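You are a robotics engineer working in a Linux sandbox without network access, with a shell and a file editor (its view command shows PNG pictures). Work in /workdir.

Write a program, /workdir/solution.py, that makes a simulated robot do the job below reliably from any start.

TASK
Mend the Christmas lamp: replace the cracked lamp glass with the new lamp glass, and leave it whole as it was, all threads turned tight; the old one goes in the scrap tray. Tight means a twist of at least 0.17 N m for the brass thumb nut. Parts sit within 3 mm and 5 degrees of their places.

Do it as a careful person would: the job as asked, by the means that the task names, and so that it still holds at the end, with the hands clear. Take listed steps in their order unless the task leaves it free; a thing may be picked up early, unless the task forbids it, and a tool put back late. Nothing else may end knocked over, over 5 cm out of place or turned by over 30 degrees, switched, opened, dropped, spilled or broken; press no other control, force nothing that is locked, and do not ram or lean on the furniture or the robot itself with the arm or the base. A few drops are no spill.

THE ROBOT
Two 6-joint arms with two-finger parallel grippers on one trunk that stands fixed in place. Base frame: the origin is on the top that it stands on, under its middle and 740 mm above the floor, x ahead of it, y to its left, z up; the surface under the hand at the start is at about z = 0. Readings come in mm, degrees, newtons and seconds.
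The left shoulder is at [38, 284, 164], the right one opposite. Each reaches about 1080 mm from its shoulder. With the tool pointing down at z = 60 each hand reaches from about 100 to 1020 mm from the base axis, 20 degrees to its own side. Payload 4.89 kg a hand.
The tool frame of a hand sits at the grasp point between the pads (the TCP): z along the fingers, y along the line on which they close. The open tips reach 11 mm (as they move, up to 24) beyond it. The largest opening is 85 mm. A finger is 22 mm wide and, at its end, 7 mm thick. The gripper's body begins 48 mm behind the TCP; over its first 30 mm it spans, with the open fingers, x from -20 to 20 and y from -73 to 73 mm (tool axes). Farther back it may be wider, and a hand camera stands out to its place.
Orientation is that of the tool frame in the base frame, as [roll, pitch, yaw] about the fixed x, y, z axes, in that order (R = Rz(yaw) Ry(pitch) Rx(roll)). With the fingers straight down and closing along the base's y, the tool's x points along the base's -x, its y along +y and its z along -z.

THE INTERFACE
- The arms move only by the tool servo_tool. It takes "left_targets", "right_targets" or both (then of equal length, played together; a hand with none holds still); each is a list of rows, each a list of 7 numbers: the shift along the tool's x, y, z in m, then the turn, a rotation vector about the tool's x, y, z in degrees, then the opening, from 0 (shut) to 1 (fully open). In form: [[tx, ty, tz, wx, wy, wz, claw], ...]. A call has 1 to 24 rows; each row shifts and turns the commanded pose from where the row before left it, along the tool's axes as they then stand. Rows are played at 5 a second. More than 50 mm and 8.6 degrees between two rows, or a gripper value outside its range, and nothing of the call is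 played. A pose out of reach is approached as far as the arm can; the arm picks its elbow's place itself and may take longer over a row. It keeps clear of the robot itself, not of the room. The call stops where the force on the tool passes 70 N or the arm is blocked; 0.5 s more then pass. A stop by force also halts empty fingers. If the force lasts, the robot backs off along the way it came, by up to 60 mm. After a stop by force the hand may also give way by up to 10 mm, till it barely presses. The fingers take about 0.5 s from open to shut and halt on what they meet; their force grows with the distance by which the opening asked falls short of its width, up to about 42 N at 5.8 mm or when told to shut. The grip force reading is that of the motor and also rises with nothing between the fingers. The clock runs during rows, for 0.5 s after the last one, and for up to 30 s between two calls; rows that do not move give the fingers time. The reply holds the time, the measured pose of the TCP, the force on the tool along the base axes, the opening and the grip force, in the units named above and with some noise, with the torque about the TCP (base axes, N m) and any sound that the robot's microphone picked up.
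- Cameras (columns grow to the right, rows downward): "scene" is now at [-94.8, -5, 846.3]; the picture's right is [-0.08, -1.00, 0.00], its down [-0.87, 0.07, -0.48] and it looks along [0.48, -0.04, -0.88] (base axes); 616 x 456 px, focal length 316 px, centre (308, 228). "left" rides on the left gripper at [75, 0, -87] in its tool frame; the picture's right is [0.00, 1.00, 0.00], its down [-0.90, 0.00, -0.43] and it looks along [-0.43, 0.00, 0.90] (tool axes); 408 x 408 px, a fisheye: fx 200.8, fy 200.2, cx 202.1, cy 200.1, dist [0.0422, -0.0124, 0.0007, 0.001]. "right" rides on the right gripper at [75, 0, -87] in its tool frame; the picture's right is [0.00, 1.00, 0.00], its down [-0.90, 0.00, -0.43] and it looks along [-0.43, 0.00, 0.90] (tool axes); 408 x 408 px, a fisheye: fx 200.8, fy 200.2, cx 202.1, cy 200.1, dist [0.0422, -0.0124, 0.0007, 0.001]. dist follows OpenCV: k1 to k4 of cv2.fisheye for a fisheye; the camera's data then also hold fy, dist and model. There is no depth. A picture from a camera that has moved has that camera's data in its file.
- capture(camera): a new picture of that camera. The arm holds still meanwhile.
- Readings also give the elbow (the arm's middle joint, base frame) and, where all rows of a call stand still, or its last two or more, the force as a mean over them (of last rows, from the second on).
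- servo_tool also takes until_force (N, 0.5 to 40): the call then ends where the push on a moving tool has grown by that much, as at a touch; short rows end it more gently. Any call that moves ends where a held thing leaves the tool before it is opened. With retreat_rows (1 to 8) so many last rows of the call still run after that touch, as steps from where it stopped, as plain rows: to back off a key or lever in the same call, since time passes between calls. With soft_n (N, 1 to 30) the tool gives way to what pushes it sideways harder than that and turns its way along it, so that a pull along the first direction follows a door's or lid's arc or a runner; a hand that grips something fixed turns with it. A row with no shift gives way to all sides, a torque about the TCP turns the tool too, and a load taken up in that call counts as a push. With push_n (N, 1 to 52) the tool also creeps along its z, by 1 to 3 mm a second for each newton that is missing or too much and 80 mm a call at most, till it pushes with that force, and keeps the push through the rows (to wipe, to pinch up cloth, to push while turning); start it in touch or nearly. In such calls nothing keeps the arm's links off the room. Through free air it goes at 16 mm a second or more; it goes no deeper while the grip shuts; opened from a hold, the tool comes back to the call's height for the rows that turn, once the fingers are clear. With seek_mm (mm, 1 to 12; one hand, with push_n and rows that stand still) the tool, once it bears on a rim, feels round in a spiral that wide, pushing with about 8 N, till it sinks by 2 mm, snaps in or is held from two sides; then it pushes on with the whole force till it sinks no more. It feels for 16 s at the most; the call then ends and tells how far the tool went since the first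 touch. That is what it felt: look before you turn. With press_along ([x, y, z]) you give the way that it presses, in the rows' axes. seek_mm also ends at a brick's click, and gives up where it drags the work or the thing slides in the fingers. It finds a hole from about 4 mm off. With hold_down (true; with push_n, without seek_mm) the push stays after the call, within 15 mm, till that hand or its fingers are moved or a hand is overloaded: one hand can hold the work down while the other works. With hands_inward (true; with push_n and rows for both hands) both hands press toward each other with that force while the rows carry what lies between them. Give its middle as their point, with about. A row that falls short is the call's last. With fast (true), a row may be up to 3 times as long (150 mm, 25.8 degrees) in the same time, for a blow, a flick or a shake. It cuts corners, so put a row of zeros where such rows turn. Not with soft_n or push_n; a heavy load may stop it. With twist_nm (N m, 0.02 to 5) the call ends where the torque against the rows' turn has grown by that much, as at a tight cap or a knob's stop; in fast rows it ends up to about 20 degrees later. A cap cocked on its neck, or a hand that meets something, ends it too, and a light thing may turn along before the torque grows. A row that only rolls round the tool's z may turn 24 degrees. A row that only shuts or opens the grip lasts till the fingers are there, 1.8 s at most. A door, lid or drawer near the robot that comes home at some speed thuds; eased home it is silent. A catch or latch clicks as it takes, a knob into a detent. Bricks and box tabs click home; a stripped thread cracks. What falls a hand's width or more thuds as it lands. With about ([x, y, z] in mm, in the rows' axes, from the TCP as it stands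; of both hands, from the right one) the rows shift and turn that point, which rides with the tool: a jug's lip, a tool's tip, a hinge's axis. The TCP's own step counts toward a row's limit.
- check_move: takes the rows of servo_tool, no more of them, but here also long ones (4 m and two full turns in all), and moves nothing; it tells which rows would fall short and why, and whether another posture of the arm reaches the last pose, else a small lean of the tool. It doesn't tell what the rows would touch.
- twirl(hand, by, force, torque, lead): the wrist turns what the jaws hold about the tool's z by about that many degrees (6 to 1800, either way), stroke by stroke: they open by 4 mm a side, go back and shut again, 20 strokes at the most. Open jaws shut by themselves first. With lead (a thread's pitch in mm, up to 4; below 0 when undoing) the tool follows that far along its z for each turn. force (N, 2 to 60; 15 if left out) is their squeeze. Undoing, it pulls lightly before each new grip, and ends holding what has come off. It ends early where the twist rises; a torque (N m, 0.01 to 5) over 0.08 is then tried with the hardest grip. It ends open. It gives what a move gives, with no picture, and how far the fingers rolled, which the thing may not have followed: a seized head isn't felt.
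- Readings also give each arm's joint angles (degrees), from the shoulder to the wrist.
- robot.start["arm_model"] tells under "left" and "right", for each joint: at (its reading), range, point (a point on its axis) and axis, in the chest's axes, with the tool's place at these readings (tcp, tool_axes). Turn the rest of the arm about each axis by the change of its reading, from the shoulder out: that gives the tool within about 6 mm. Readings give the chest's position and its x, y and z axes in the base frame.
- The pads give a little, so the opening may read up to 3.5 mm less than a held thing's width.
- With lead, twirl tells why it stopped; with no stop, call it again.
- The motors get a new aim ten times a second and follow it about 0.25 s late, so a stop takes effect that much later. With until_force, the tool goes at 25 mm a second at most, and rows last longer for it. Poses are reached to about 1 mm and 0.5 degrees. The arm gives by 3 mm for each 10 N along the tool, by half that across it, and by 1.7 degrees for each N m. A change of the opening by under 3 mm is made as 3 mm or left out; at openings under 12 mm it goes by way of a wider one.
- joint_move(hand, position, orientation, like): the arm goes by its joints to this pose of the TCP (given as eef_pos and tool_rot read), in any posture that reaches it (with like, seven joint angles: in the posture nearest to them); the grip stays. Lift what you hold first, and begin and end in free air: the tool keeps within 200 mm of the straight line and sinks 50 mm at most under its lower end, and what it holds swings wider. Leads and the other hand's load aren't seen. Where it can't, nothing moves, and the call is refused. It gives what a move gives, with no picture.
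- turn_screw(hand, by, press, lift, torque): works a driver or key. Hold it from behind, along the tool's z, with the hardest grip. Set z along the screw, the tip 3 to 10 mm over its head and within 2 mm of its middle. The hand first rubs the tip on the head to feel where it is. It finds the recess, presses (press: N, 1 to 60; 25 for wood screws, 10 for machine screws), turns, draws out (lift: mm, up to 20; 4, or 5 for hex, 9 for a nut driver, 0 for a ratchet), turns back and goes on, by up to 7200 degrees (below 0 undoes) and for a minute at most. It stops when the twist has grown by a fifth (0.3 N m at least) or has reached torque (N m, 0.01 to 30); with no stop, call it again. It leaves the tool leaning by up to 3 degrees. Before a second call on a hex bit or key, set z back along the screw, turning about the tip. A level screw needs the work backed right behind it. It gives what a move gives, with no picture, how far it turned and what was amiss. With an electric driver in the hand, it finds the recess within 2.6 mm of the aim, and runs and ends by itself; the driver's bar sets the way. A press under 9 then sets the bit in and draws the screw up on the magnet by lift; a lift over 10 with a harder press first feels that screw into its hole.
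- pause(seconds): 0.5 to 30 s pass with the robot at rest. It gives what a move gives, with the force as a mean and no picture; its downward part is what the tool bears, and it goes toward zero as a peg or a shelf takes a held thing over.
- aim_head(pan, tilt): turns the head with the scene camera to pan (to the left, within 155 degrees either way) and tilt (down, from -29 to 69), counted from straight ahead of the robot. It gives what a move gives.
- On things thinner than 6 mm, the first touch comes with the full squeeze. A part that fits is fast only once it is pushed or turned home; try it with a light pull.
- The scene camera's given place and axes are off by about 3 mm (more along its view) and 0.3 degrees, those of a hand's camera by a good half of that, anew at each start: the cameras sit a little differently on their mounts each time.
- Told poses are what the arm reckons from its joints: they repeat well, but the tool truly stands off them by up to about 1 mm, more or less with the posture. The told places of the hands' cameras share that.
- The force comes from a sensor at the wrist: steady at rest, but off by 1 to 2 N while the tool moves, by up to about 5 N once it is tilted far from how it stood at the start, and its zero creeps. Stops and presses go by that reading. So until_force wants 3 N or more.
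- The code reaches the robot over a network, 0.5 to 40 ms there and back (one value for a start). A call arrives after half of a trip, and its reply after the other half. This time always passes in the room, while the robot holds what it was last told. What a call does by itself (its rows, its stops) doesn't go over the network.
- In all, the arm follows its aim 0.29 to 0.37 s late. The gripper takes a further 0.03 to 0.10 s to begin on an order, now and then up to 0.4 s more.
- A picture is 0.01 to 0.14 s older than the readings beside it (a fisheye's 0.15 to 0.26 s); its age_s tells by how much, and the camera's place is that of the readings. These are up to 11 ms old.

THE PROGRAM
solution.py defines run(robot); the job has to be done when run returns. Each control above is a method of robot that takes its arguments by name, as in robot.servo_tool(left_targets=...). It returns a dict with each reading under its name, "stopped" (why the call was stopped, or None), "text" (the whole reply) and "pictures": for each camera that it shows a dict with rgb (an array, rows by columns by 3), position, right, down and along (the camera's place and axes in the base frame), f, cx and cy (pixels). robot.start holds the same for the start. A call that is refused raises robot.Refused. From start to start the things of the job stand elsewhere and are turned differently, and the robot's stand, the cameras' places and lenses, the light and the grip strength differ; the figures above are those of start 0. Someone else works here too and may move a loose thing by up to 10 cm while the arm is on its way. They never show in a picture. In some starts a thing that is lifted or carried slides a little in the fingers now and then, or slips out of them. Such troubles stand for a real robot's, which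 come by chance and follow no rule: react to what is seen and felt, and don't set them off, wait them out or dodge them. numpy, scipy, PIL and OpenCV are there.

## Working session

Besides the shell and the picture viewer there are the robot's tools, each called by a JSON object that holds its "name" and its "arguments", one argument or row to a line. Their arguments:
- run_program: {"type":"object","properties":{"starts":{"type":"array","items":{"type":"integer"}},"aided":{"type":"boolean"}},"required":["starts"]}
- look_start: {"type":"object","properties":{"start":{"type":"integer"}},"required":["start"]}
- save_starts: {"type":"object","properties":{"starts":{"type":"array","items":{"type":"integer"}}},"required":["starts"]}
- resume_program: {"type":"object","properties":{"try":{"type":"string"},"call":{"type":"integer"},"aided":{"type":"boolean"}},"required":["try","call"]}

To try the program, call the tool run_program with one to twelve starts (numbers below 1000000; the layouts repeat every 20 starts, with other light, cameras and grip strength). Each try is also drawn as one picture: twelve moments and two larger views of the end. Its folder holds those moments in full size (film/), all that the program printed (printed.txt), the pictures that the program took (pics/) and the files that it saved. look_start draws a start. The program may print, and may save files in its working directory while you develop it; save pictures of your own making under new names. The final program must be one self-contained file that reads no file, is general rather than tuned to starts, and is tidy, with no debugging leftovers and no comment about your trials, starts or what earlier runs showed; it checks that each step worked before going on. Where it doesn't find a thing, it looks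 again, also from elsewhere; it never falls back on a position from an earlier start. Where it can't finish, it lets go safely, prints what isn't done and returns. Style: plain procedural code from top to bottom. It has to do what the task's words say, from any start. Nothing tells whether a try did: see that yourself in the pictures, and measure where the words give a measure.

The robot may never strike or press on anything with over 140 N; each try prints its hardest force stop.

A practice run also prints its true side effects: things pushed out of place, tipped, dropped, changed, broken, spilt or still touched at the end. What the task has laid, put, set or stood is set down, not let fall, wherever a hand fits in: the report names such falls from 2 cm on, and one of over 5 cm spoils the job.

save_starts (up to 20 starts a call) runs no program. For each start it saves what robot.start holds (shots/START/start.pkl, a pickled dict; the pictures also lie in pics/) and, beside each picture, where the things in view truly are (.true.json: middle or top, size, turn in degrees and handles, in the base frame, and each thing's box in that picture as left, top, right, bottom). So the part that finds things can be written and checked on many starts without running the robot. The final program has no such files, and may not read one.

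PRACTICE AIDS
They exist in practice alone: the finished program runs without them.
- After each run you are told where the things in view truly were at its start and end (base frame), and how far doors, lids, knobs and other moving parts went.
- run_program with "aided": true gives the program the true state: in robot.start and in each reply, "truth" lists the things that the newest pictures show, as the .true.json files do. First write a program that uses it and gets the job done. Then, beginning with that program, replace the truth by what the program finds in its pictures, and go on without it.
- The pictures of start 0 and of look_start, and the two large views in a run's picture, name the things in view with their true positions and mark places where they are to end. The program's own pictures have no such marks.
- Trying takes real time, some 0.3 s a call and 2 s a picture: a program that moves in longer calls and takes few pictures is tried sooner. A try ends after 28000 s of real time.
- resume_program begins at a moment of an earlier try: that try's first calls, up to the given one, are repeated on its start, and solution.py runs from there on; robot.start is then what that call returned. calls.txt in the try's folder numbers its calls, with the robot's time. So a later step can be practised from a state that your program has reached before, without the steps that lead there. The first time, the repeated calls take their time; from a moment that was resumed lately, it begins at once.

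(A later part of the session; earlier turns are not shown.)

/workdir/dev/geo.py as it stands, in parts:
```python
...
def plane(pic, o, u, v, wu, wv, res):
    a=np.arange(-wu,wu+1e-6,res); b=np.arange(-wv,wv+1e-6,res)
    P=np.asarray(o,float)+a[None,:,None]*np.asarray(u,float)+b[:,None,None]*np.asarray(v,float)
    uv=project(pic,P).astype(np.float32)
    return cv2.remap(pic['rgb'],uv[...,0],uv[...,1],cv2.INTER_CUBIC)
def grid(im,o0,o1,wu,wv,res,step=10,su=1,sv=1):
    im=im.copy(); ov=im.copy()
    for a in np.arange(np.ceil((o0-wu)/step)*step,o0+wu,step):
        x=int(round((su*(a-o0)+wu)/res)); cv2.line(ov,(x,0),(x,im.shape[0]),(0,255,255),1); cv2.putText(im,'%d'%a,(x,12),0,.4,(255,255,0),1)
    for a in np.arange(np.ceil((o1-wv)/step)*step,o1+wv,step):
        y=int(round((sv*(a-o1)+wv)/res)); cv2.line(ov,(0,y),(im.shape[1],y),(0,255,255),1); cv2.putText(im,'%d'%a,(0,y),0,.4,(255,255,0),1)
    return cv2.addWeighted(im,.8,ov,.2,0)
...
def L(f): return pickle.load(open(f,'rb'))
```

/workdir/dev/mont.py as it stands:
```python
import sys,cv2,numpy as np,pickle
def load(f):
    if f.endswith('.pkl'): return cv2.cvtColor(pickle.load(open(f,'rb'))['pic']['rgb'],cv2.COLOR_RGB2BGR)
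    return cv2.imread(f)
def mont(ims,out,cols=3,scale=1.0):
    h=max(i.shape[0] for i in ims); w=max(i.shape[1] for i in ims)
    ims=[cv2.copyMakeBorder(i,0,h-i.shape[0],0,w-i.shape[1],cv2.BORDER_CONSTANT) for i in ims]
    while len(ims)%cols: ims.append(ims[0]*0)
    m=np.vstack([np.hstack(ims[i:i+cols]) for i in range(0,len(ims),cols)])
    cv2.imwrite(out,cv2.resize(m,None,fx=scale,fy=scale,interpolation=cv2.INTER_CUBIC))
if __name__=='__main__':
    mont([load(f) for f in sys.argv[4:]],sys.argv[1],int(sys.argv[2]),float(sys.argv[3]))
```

```bash
cd /workdir; for s in 0 1 3 5 6 7 8 10; do echo "== $s"; grep -E "STOP|TEXT|SLIP|MOVED|MISS|TILT|FAIL|break|after strokes|pull|roofon_set|roofon_left|_lost" runs/011_start$s/printed.txt | cut -c1-200; done
```

```text
== 0
break [-0.12, -0.13, -0.07] open 24.8 41.7
after strokes [315.2 -70.1 156.4] 24.5 19.6 [-0.4, -0.6, -0.1]
pull None
break [-0.12, -0.17, -0.14] open 24.5 41.9
after strokes [315.1  30.3 155.3] 24.8 19.9 [0.5, -0.5, -0.5]
pull None
roofon_set     t294 tcp [316.2 -19.7 164.8] yaw 179.7 open 22.0 F [0.5, 1.5, -2.4] | roof rel [-0.1  0.4 24.8] yaw -91.0 tilt 2
roofon_left    t297 tcp [315.8 -20.1 210.2] yaw 179.7 open 42.5 F [0.1, -0.4, -0.2] | roof rel [ 0.3 -0.2 72.2] yaw -91.0 tilt 3
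== 1
break [-0.16, -0.15, -0.1] open 24.4 40.8
after strokes [264.9 -19.8 155.4] 24.4 17.8 [-2.2, -1.0, -0.2]
pull None
break [-0.14, -0.11, -0.07] open 24.4 41.2
after strokes [265.1  80.4 155.1] 24.8 20.1 [-0.3, 0.9, -1.2]
pull None
roofon_set     t290 tcp [265.5  30.2 162.2] yaw 180.0 open 22.0 F [-1.1, 0.3, 0.1] | roof rel [-0.5  0.2 26.2] yaw -90.0 tilt 0
roofon_left    t293 tcp [265.3  30.1 207.2] yaw 180.0 open 42.0 F [0.0, 0.2, -1.1] | roof rel [-0.4  0.2 71.2] yaw -90.0 tilt 0
FAILED
== 3
break [-0.08, -0.1, -0.02] open 24.9 34.0
after strokes [315.  -70.  155.8] 24.3 18.6 [0.7, -0.4, 0.6]
pull None
break [-0.17, -0.09, -0.07] open 24.3 33.8
after strokes [315.1  30.1 155.7] 24.9 19.1 [0.5, -0.2, 0.2]
pull None
roofon_set     t294 tcp [314.5 -19.7 164.9] yaw 179.2 open 21.9 F [1.2, 0.1, -0.1] | roof rel [-0.5  0.3 25.9] yaw -90.0 tilt 3
roofon_left    t297 tcp [314.6 -19.7 209.9] yaw 179.2 open 41.7 F [0.9, -0.2, -0.3] | roof rel [-0.7  0.4 71.9] yaw -90.0 tilt 3
MISSED
== 5
break [-0.11, -0.08, -0.07] open 24.9 34.4
after strokes [315.5 -69.9 157.2] 24.3 20.5 [-0.1, 0.0, -0.2]
pull None
break [-0.14, -0.13, -0.09] open 24.3 34.7
after strokes [315.2  30.1 156.9] 24.9 20.5 [0.1, 0.3, -1.5]
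pull None
roofon_set     t288 tcp [314.6 -19.7 165.5] yaw 180.0 open 21.9 F [0.2, 1.6, -1.9] | roof rel [ 1.5  0.2 26.5] yaw -90.0 tilt 2
roofon_left    t290 tcp [314.8 -20.3 211. ] yaw 180.0 open 42.3 F [0.1, 0.2, -0.9] | roof rel [ 1.1 -0.3 73. ] yaw -90.0 tilt 3
== 6
break [-0.09, -0.09, 0.02] open 24.9 42.5
after strokes [314.8 -70.4 153.6] 24.3 19.8 [-0.3, 0.8, -0.3]
pull None
break [-0.21, -0.14, -0.12] open 23.9 42.7
after strokes [314.5  30.7 156.1] 24.9 20.0 [-0.2, 1.0, -0.7]
pull None
roofon_set     t296 tcp [314.6 -18.6 161.6] yaw 179.9 open 22.0 F [0.3, 0.3, 0.4] | roof rel [-0.6  0.3 25.6] yaw -90.0 tilt 0
roofon_left    t298 tcp [314.5 -19.4 206.8] yaw 179.9 open 42.4 F [-0.3, 0.8, -0.7] | roof rel [-0.4 -0.4 70.8] yaw -90.0 tilt 0
== 7
break [-0.1, -0.09, -0.06] open 24.8 38.0
after strokes [315.1 -20.1 155.6] 24.8 18.7 [0.1, 0.2, 0.2]
pull None
break [-0.14, -0.09, -0.05] open 24.5 37.5
after strokes [314.9  80.  155.4] 24.8 17.2 [0.6, 0.7, -0.1]
pull None
   STOP right [315.1, 30.4, 229.5] t 226.0 stopped in row 3 (right hand): the held thing left the tool; the commanded pose is now the measured one
SLIPPED in carry
old_lost       t228 tcp [315.2  30.5 229.6] yaw 90.2 open 52.1 F [0.3, -0.2, 0.1] | old rel [ -0.2   0.9 155.6] yaw -91.0 tilt 0
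roofon_set     t304 tcp [315.2  30.3 162. ] yaw 179.1 open 22.0 F [0.2, 0.2, 0.9] | roof rel [-0.2  0.3 26. ] yaw -90.0 tilt 0
roofon_left    t306 tcp [315.4  29.9 206.8] yaw 179.1 open 41.5 F [0.1, 0.2, -0.2] | roof rel [-0.6 -0.1 70.8] yaw -90.0 tilt 0
== 8
break [-0.14, -0.09, -0.05] open 24.9 37.8
after strokes [ 314.7 -120.4  155.9] 24.1 18.6 [-0.3, -0.6, 0.0]
pull None
break [-0.1, -0.12, -0.13] open 24.4 37.4
after strokes [315.3 -19.6 156.6] 24.9 17.9 [0.4, -0.3, -0.1]
pull None
MOVED roof [445. -35.   0.] {'name': 'lamp roof', 'centre': [449.0, 19.0, 29.0], 'size': [132.0, 65.0, 39.0], 'yaw': -90.0, 'tilt': 0, 'foot_top_z': [9.0, 48.0]}
roofon_set     t294 tcp [315.7 -70.  165.4] yaw 179.8 open 21.5 F [0.4, 0.0, 0.8] | roof rel [ 0.5 -0.1 29.4] yaw -90.0 tilt 0
roofon_left    t297 tcp [315.8 -70.  210.5] yaw 179.8 open 42.3 F [-0.4, -0.3, -0.3] | roof rel [-0.2 -0.1 74.5] yaw -90.0 tilt 0
== 10
break [-0.13, -0.1, -0.01] open 25.0 35.1
after strokes [ 315.3 -120.6  156.6] 24.3 20.9 [0.5, 0.1, 0.1]
pull None
break [-0.12, -0.13, -0.14] open 24.3 34.8
after strokes [315.2 -19.5 156.9] 25.0 20.0 [0.5, 0.0, 0.3]
pull None
roofon_set     t292 tcp [315.7 -69.4 166.3] yaw 180.0 open 22.1 F [0.7, -0.4, -0.2] | roof rel [ 0.1 -0.2 26.3] yaw -90.0 tilt 1
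FAILED
```

```bash
cd /workdir; cat > dev/slides.py <<'E'
import sys,re,numpy as np
for f in sys.argv[1:]:
    prev=None
    for l in open(f):
        m=re.match(r'(\w+?)_(\w+)\s+t(\d+) tcp \[(.*?)\] yaw (\S+) open (\S+) .* rel \[(.*?)\] yaw (\S+) tilt (\S+)',l)
        if not m: continue
        tag,ph=m.group(1),m.group(2); rel=np.array(m.group(7).split(),float); yaw=float(m.group(8))-float(m.group(5)); tilt=float(m.group(9))
        if prev and prev[0]==tag and ph not in('left','grip','lost','set'):
            d=rel-prev[2]; dy=(yaw-prev[3]+180)%360-180
            if np.abs(d).max()>1.6 or abs(dy)>2.5 or abs(tilt-prev[4])>1.5: print(f.split('/')[1],tag,prev[1],'->',ph,'d',d.round(1),'dyaw %.0f'%dy,'tilt',prev[4],tilt,'open',m.group(6))
        prev=(tag,ph,rel,yaw,tilt)
E
python3 dev/slides.py runs/011_start*/printed.txt; grep -E "^old_" runs/011_start7/printed.txt | cut -c1-170; grep -E "^roof" runs/011_start8/printed.txt | cut -c1-170;  grep -E "^roofon" runs/011_start0/printed.txt | cut -c1-170; ls runs/011_start0 | tr '\n' ' '
```

```text
011_start0 nutoff1 over -> low d [-0.2 -0.2 -0.5] dyaw -3 tilt 0.0 0.0 open 24.5
011_start7 nuton0 lifted -> high d [0.  0.  0.1] dyaw 7 tilt 0.0 0.0 open 24.5
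011_start8 roofon high -> over d [-0.4 -0.9  2.7] dyaw 0 tilt 1.0 0.0 open 21.5
old_grip       t224 tcp [314.7  29.7 112.1] yaw 90.2 open 56.1 F [-0.1, -0.6, 3.2] | old rel [-0.1 -0.2 38.1] yaw -90.0 tilt 0
old_lifted     t225 tcp [315.   30.3 131.2] yaw 90.2 open 56.1 F [0.3, 0.3, -1.4] | old rel [ 0.2  0.1 38.2] yaw -90.0 tilt 1
old_lost       t228 tcp [315.2  30.5 229.6] yaw 90.2 open 52.1 F [0.3, -0.2, 0.1] | old rel [ -0.2   0.9 155.6] yaw -91.0 tilt 0
old_grip       t234 tcp [313.8  30.1 112.4] yaw 90.3 open 56.1 F [0.4, 0.2, 0.6] | old rel [-0.8 -0.2 38.4] yaw -91.0 tilt 0
old_lifted     t235 tcp [314.   31.3 131.3] yaw 90.3 open 56.1 F [0.4, 0.5, -1.2] | old rel [-0.6 -0.  38.3] yaw -91.0 tilt 0
old_high       t236 tcp [315.   31.9 229.9] yaw 90.3 open 56.1 F [0.1, 0.1, -1.5] | old rel [-0.3 -0.3 38.9] yaw -91.0 tilt 1
old_over       t238 tcp [ 373.7 -190.2  229.6] yaw 89.8 open 56.1 F [0.3, 0.6, -1.2] | old rel [ 0.   0.  38.6] yaw -92.0 tilt 0
old_low        t240 tcp [ 375.  -189.9  135.8] yaw 89.8 open 56.1 F [0.3, 0.3, -0.7] | old rel [-0.1 -0.  38.8] yaw -92.0 tilt 0
old_set        t243 tcp [ 375.  -189.9   94.4] yaw 89.9 open 56.1 F [0.6, 0.4, 0.2] | old rel [ 0.2 -0.  38.4] yaw -92.0 tilt 0
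old_left       t245 tcp [ 375.  -190.   139.4] yaw 89.9 open 85.2 F [0.1, 0.2, -0.1] | old rel [-0.3 -0.1 83.4] yaw -92.0 tilt 0
roofoff_grip   t198 tcp [315.2 -69.5 162.5] yaw 180.1 open 22.0 F [0.3, -0.6, 2.7] | roof rel [-0.2  0.4 26.5] yaw -90.0 tilt 0
roofoff_lifted t200 tcp [315.2 -70.8 181.6] yaw 180.1 open 22.0 F [0.1, 0.0, -1.7] | roof rel [-0.2  0.1 27.6] yaw -90.0 tilt 0
roofoff_high   t201 tcp [314.8 -70.6 215.3] yaw 180.1 open 22.0 F [-0.3, -0.4, -1.4] | roof rel [ 0.2  0.5 27.3] yaw -90.0 tilt 0
roofoff_over   t202 tcp [445.2 -35.4 215.1] yaw 180.1 open 22.0 F [0.2, -0.2, -1.6] | roof rel [-0.2 -0.3 27.1] yaw -90.0 tilt 0
roofoff_low    t204 tcp [444.9 -35.2  80.3] yaw 180.1 open 22.0 F [0.2, 0.2, -0.9] | roof rel [ 0.1 -0.3 27.3] yaw -90.0 tilt 0
roofoff_set    t207 tcp [445.2 -34.9  55.7] yaw 180.1 open 22.0 F [0.1, 0.6, 0.2] | roof rel [-0.2  0.  26.7] yaw -90.0 tilt 0
roofoff_left   t210 tcp [444.7 -35.3 100.5] yaw 180.1 open 42.0 F [-0.2, 0.0, 0.2] | roof rel [ 0.2 -0.5 71.5] yaw -90.0 tilt 0
roofon_grip    t285 tcp [450.   46.1  55.4] yaw 179.9 open 22.0 F [0.0, -0.2, 0.8] | roof rel [-0.1  0.  26.4] yaw -90.0 tilt 0
roofon_lifted  t286 tcp [449.7  46.2  74.3] yaw 179.9 open 22.0 F [-0.3, 0.0, -1.4] | roof rel [ 0.2  0.1 27.3] yaw -90.0 tilt 0
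roofon_high    t288 tcp [450.7  45.2 215.2] yaw 179.8 open 22.0 F [-0.1, -0.5, -1.3] | roof rel [ 0.5  0.3 27.2] yaw -90.0 tilt 1
roofon_over    t289 tcp [314.8 -70.5 214.9] yaw 179.8 open 21.5 F [0.0, 0.1, -1.5] | roof rel [ 0.1 -0.6 29.9] yaw -90.0 tilt 0
roofon_low     t290 tcp [314.9 -69.4 195.1] yaw 180.4 open 21.5 F [-0.3, -0.1, -1.2] | roof rel [ 0.1 -0.2 30.1] yaw -90.0 tilt 0
roofon_rim     t291 tcp [315.  -70.5 185.5] yaw 179.8 open 21.5 F [-0.4, 0.1, -0.6] | roof rel [ 0.2 -0.7 30.5] yaw -90.0 tilt 1
roofon_set     t294 tcp [315.7 -70.  165.4] yaw 179.8 open 21.5 F [0.4, 0.0, 0.8] | roof rel [ 0.5 -0.1 29.4] yaw -90.0 tilt 0
roofon_left    t297 tcp [315.8 -70.  210.5] yaw 179.8 open 42.3 F [-0.4, -0.3, -0.3] | roof rel [-0.2 -0.1 74.5] yaw -90.0 tilt 0
roofon_grip    t285 tcp [444.6  14.9  54.3] yaw 180.1 open 22.0 F [-0.5, 0.0, 0.4] | roof rel [-0.7 -0.1 25.3] yaw -90.0 tilt 0
roofon_lifted  t286 tcp [445.3  15.5  75.3] yaw 180.1 open 22.0 F [0.0, -0.5, -1.9] | roof rel [-0.2  0.5 26.3] yaw -90.0 tilt 0
roofon_high    t288 tcp [444.6  15.3 214.6] yaw 180.1 open 22.0 F [-0.3, -0.5, -1.8] | roof rel [-0.7  0.3 25.6] yaw -90.0 tilt 0
roofon_over    t289 tcp [315.9 -20.2 215.4] yaw 180.1 open 22.0 F [0.2, 0.2, -1.4] | roof rel [-0.8 -0.2 26.4] yaw -90.0 tilt 0
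roofon_low     t290 tcp [316.1 -19.9 195. ] yaw 180.1 open 22.0 F [-0.3, 0.0, -0.8] | roof rel [-0.2  0.1 26. ] yaw -90.0 tilt 0
roofon_rim     t291 tcp [316.2 -20.1 184.9] yaw 179.6 open 22.0 F [-0.1, -0.4, -1.4] | roof rel [-0.1 -0.1 25.9] yaw -91.0 tilt 0
roofon_set     t294 tcp [316.2 -19.7 164.8] yaw 179.7 open 22.0 F [0.5, 1.5, -2.4] | roof rel [-0.1  0.4 24.8] yaw -91.0 tilt 2
roofon_left    t297 tcp [315.8 -20.1 210.2] yaw 179.7 open 42.5 F [0.1, -0.4, -0.2] | roof rel [ 0.3 -0.2 72.2] yaw -91.0 tilt 3
000_survey_left.pkl 001_cal_left.pkl 002_cal_left.pkl 003_cal_left.pkl 004_cal_left.pkl 005_survey_right.pkl 006_cal_right.pkl 007_cal_right.pkl 008_cal_right.pkl 009_cal_right.pkl 010_nutoff0_near.pkl 011_nutoff0_near.pkl 012_nutoff0_free.pkl 013_nutoff0_lifted.pkl 014_nutoff0_high.pkl 015_nutoff0_over.pkl 016_nutoff0_low.pkl 017_nutoff0_set.pkl 018_nutoff0_left.pkl 019_nutoff1_near.pkl 020_nutoff1_near.pkl 021_nutoff1_free.pkl 022_nutoff1_lifted.pkl 023_nutoff1_high.pkl 024_nutoff1_over.pkl 025_nutoff1_low.pkl 026_nutoff1_set.pkl 027_nutoff1_left.pkl 028_roofoff_far.pkl 029_roofoff_near.pkl 030_roofoff_grip.pkl 031_roofoff_lifted.pkl 032_roofoff_high.pkl 033_roofoff_over.pkl 034_roofoff_low.pkl 035_roofoff_set.pkl 036_roofoff_left.pkl 037_old_far.pkl 038_old_near.pkl 039_old_grip.pkl 040_old_lifted.pkl 041_old_high.pkl 042_old_over.pkl 043_old_low.pkl 044_old_set.pkl 045_old_left.pkl 046_bare.pkl 047_bare.pkl 048_new_far.pkl 049_new_near.pkl 050_new_grip.pkl 051_new_lifted.pkl 052_new_high.pkl 053_new_over.pkl 054_new_low.pkl 055_new_set.pkl 056_new_left.pkl 057_posts.pkl 058_roofon_far.pkl 059_roofon_near.pkl 060_roofon_grip.pkl 061_roofon_lifted.pkl 062_roofon_high.pkl 063_roofon_over.pkl 064_roofon_low.pkl 065_roofon_rim.pkl 066_roofon_set.pkl 067_roofon_left.pkl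 068_nuton0_post.pkl 069_nuton0_far.pkl 070_nuton0_near.pkl 071_nuton0_grip.pkl 072_nuton0_lifted.pkl 073_nuton0_high.pkl 074_nuton0_over.pkl 075_nuton0_low.pkl 076_nuton0_set.pkl 077_nuton0_left.pkl 078_nuton1_post.pkl 079_nuton1_far.pkl 080_nuton1_near.pkl 081_nuton1_grip.pkl 082_nuton1_lifted.pkl 083_nuton1_high.pkl 084_nuton1_over.pkl 085_nuton1_low.pkl 086_nuton1_set.pkl 087_nuton1_left.pkl 088_final.pkl 089_final.pkl 090_end.pkl calls.txt film film.png pics printed.txt solution.py 
```

```bash
cd /workdir; cat > dev/show.py <<'E'
import sys,glob,pickle,cv2,numpy as np
sys.path.insert(0,'dev')
from mont import mont
# show.py out cols scale x0 y0 x1 y1 globs...
out,cols,scale=sys.argv[1],int(sys.argv[2]),float(sys.argv[3]); x0,y0,x1,y1=map(int,sys.argv[4:8]); ims=[]
for g in sys.argv[8:]:
    for f in sorted(glob.glob(g)):
        im=cv2.cvtColor(pickle.load(open(f,'rb'))['pic']['rgb'],cv2.COLOR_RGB2BGR)[y0:y1,x0:x1]
        im=cv2.resize(im,None,fx=scale,fy=scale,interpolation=cv2.INTER_CUBIC)
        cv2.putText(im,f.split('start')[-1][:-4],(3,14),0,.5,(255,0,255),1); ims.append(im)
mont(ims,out,cols,1)
E
python3 dev/show.py pics/m.png 4 2.2 100 130 310 290 runs/011_start{0,3,5,10,6,7}/*roofon_{rim,set}.pkl; python3 - <<'E'
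import sys; sys.path.insert(0,'dev')
import cv2,pickle
from mont import *
ims=[load(f) for f in ('runs/007_start0/side_post.pkl','runs/007_start0/side_roof.pkl')]
mont(ims,'pics/m2.png',2,2)
E
```

```text
(no output)
```

View /workdir/pics/m.png

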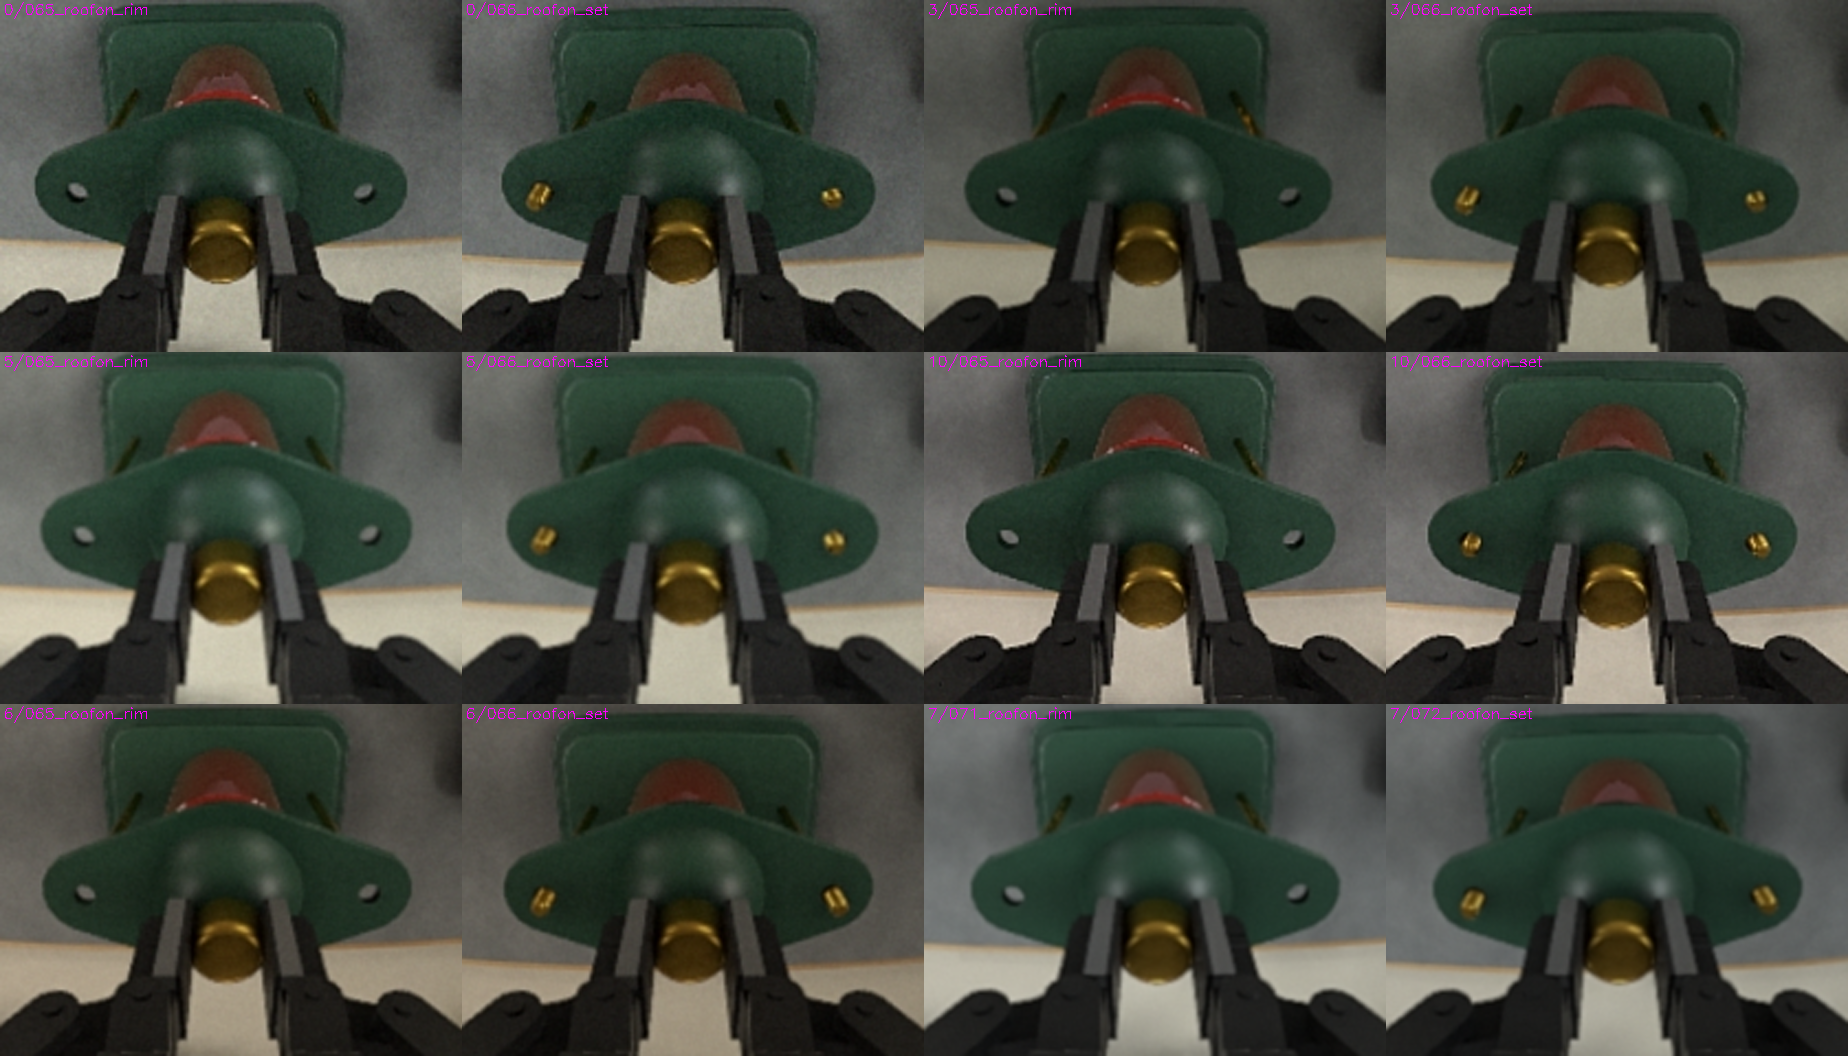

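View /workdir/pics/m2.png

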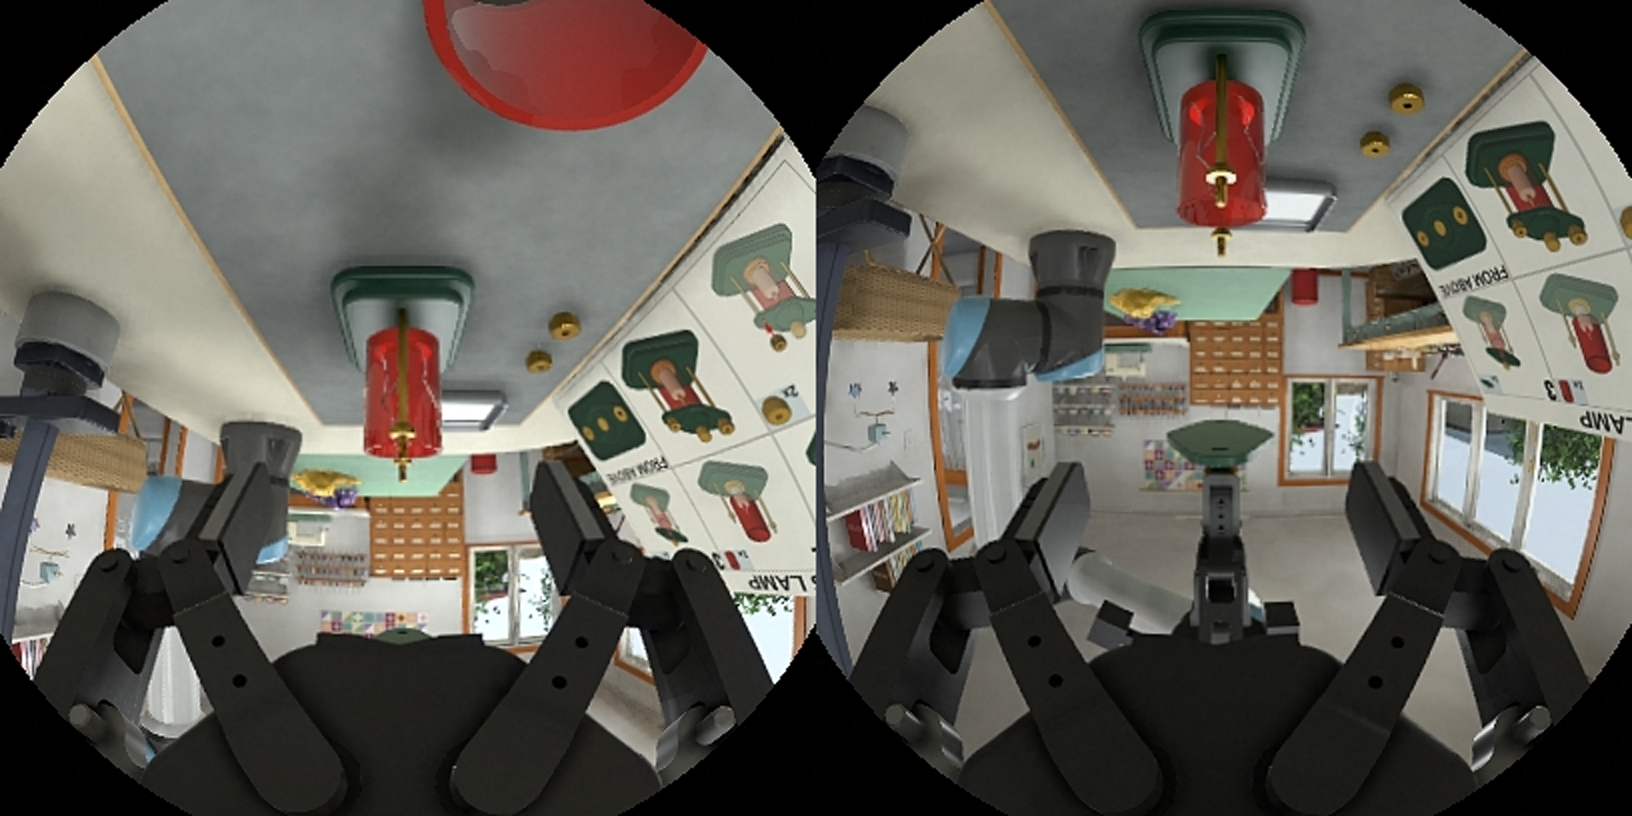

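```bash
cd /workdir; python3 dev/show.py pics/m.png 6 1.25 70 70 330 290 runs/011_start{1,3,5,6,7,8}/00{2,8}_*.pkl runs/011_start{1,3,5,6,7,8}/*_posts.pkl runs/011_start{1,3,5,6,7,8}/*_nuton0_near.pkl runs/011_start{1,3,5,6,7,8}/*_new_near.pkl
```

```text
(no output)
```

View /workdir/pics/m.png

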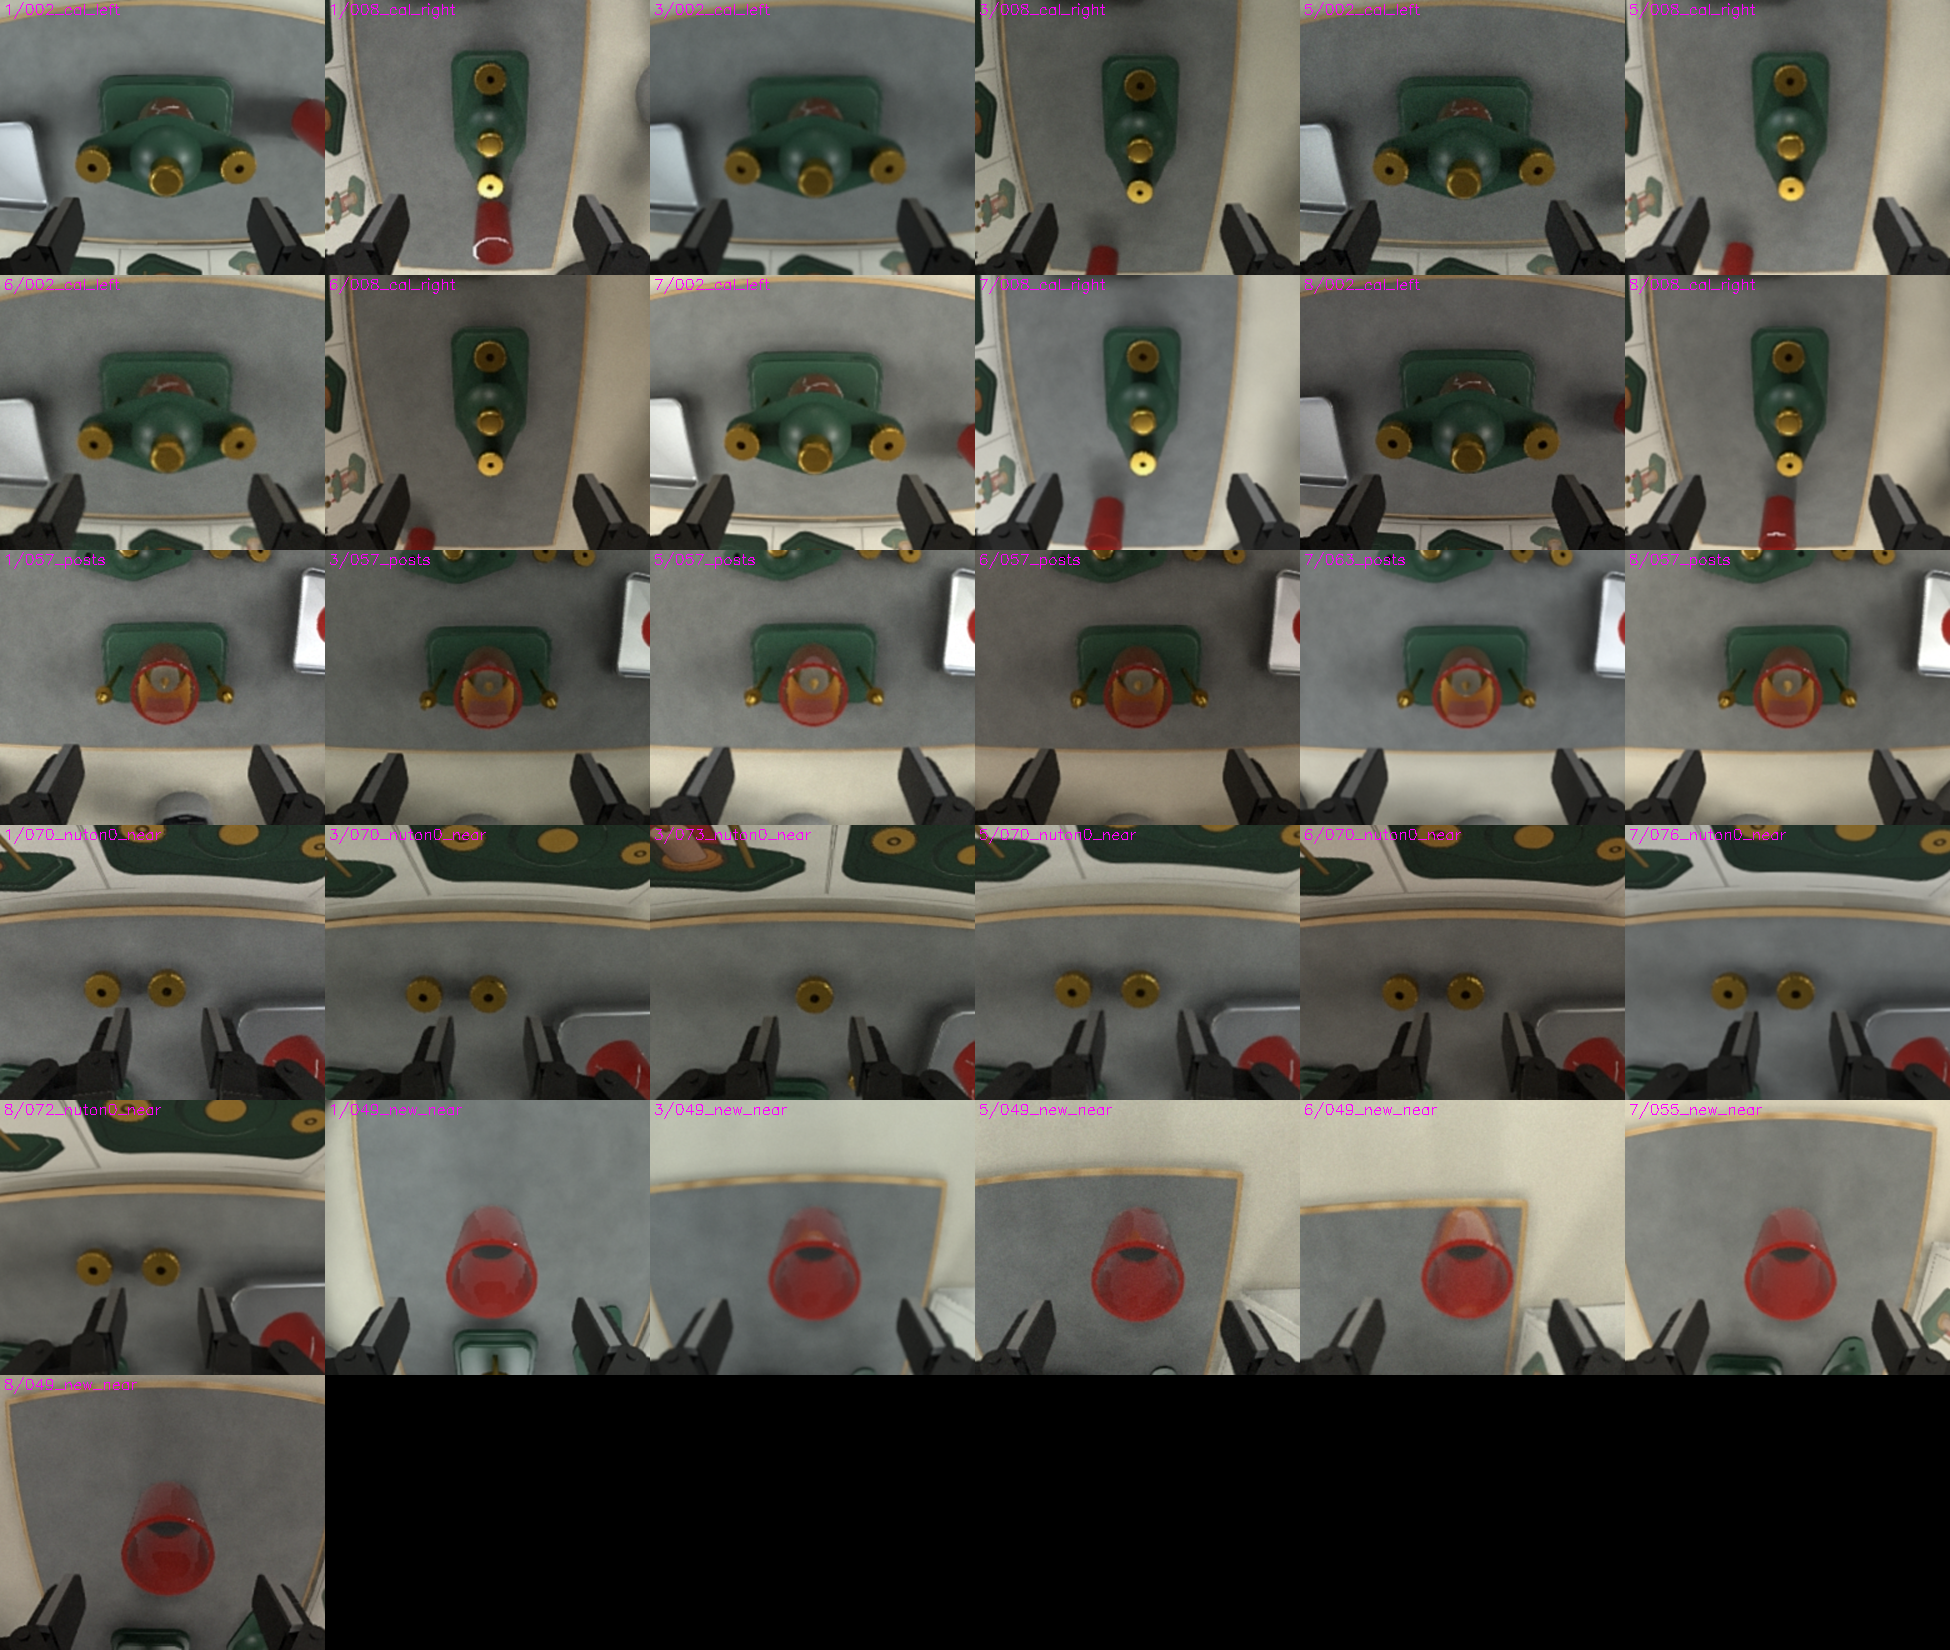

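```bash
cd /workdir; python3 - <<'E'
import sys,glob; sys.path.insert(0,'dev')
from geo import *
from mont import mont
ims=[]
d=L('runs/002_start0/a8.pkl'); ims.append(grid(plane(d['pic'],[315,-20,85],[0,1,0],[0,0,-1],90,85,.3),-20,85,90,85,.3,10,1,-1))
d=L('runs/011_start5/046_bare.pkl'); ims.append(grid(plane(d['pic'],[315,-20,31],[0,1,0],[1,0,0],90,85,.3),-20,315,90,85,.3))
d=L('runs/011_start5/059_roofon_near.pkl'); ims.append(grid(plane(d['pic'],[445,15,14],[0,1,0],[1,0,0],90,85,.3),15,445,90,85,.3))
mont([cv2.cvtColor(np.clip(i*1.3,0,255).astype(np.uint8),cv2.COLOR_RGB2BGR) for i in ims],'pics/m.png',3,1)
E
```

```text
(no output)
```

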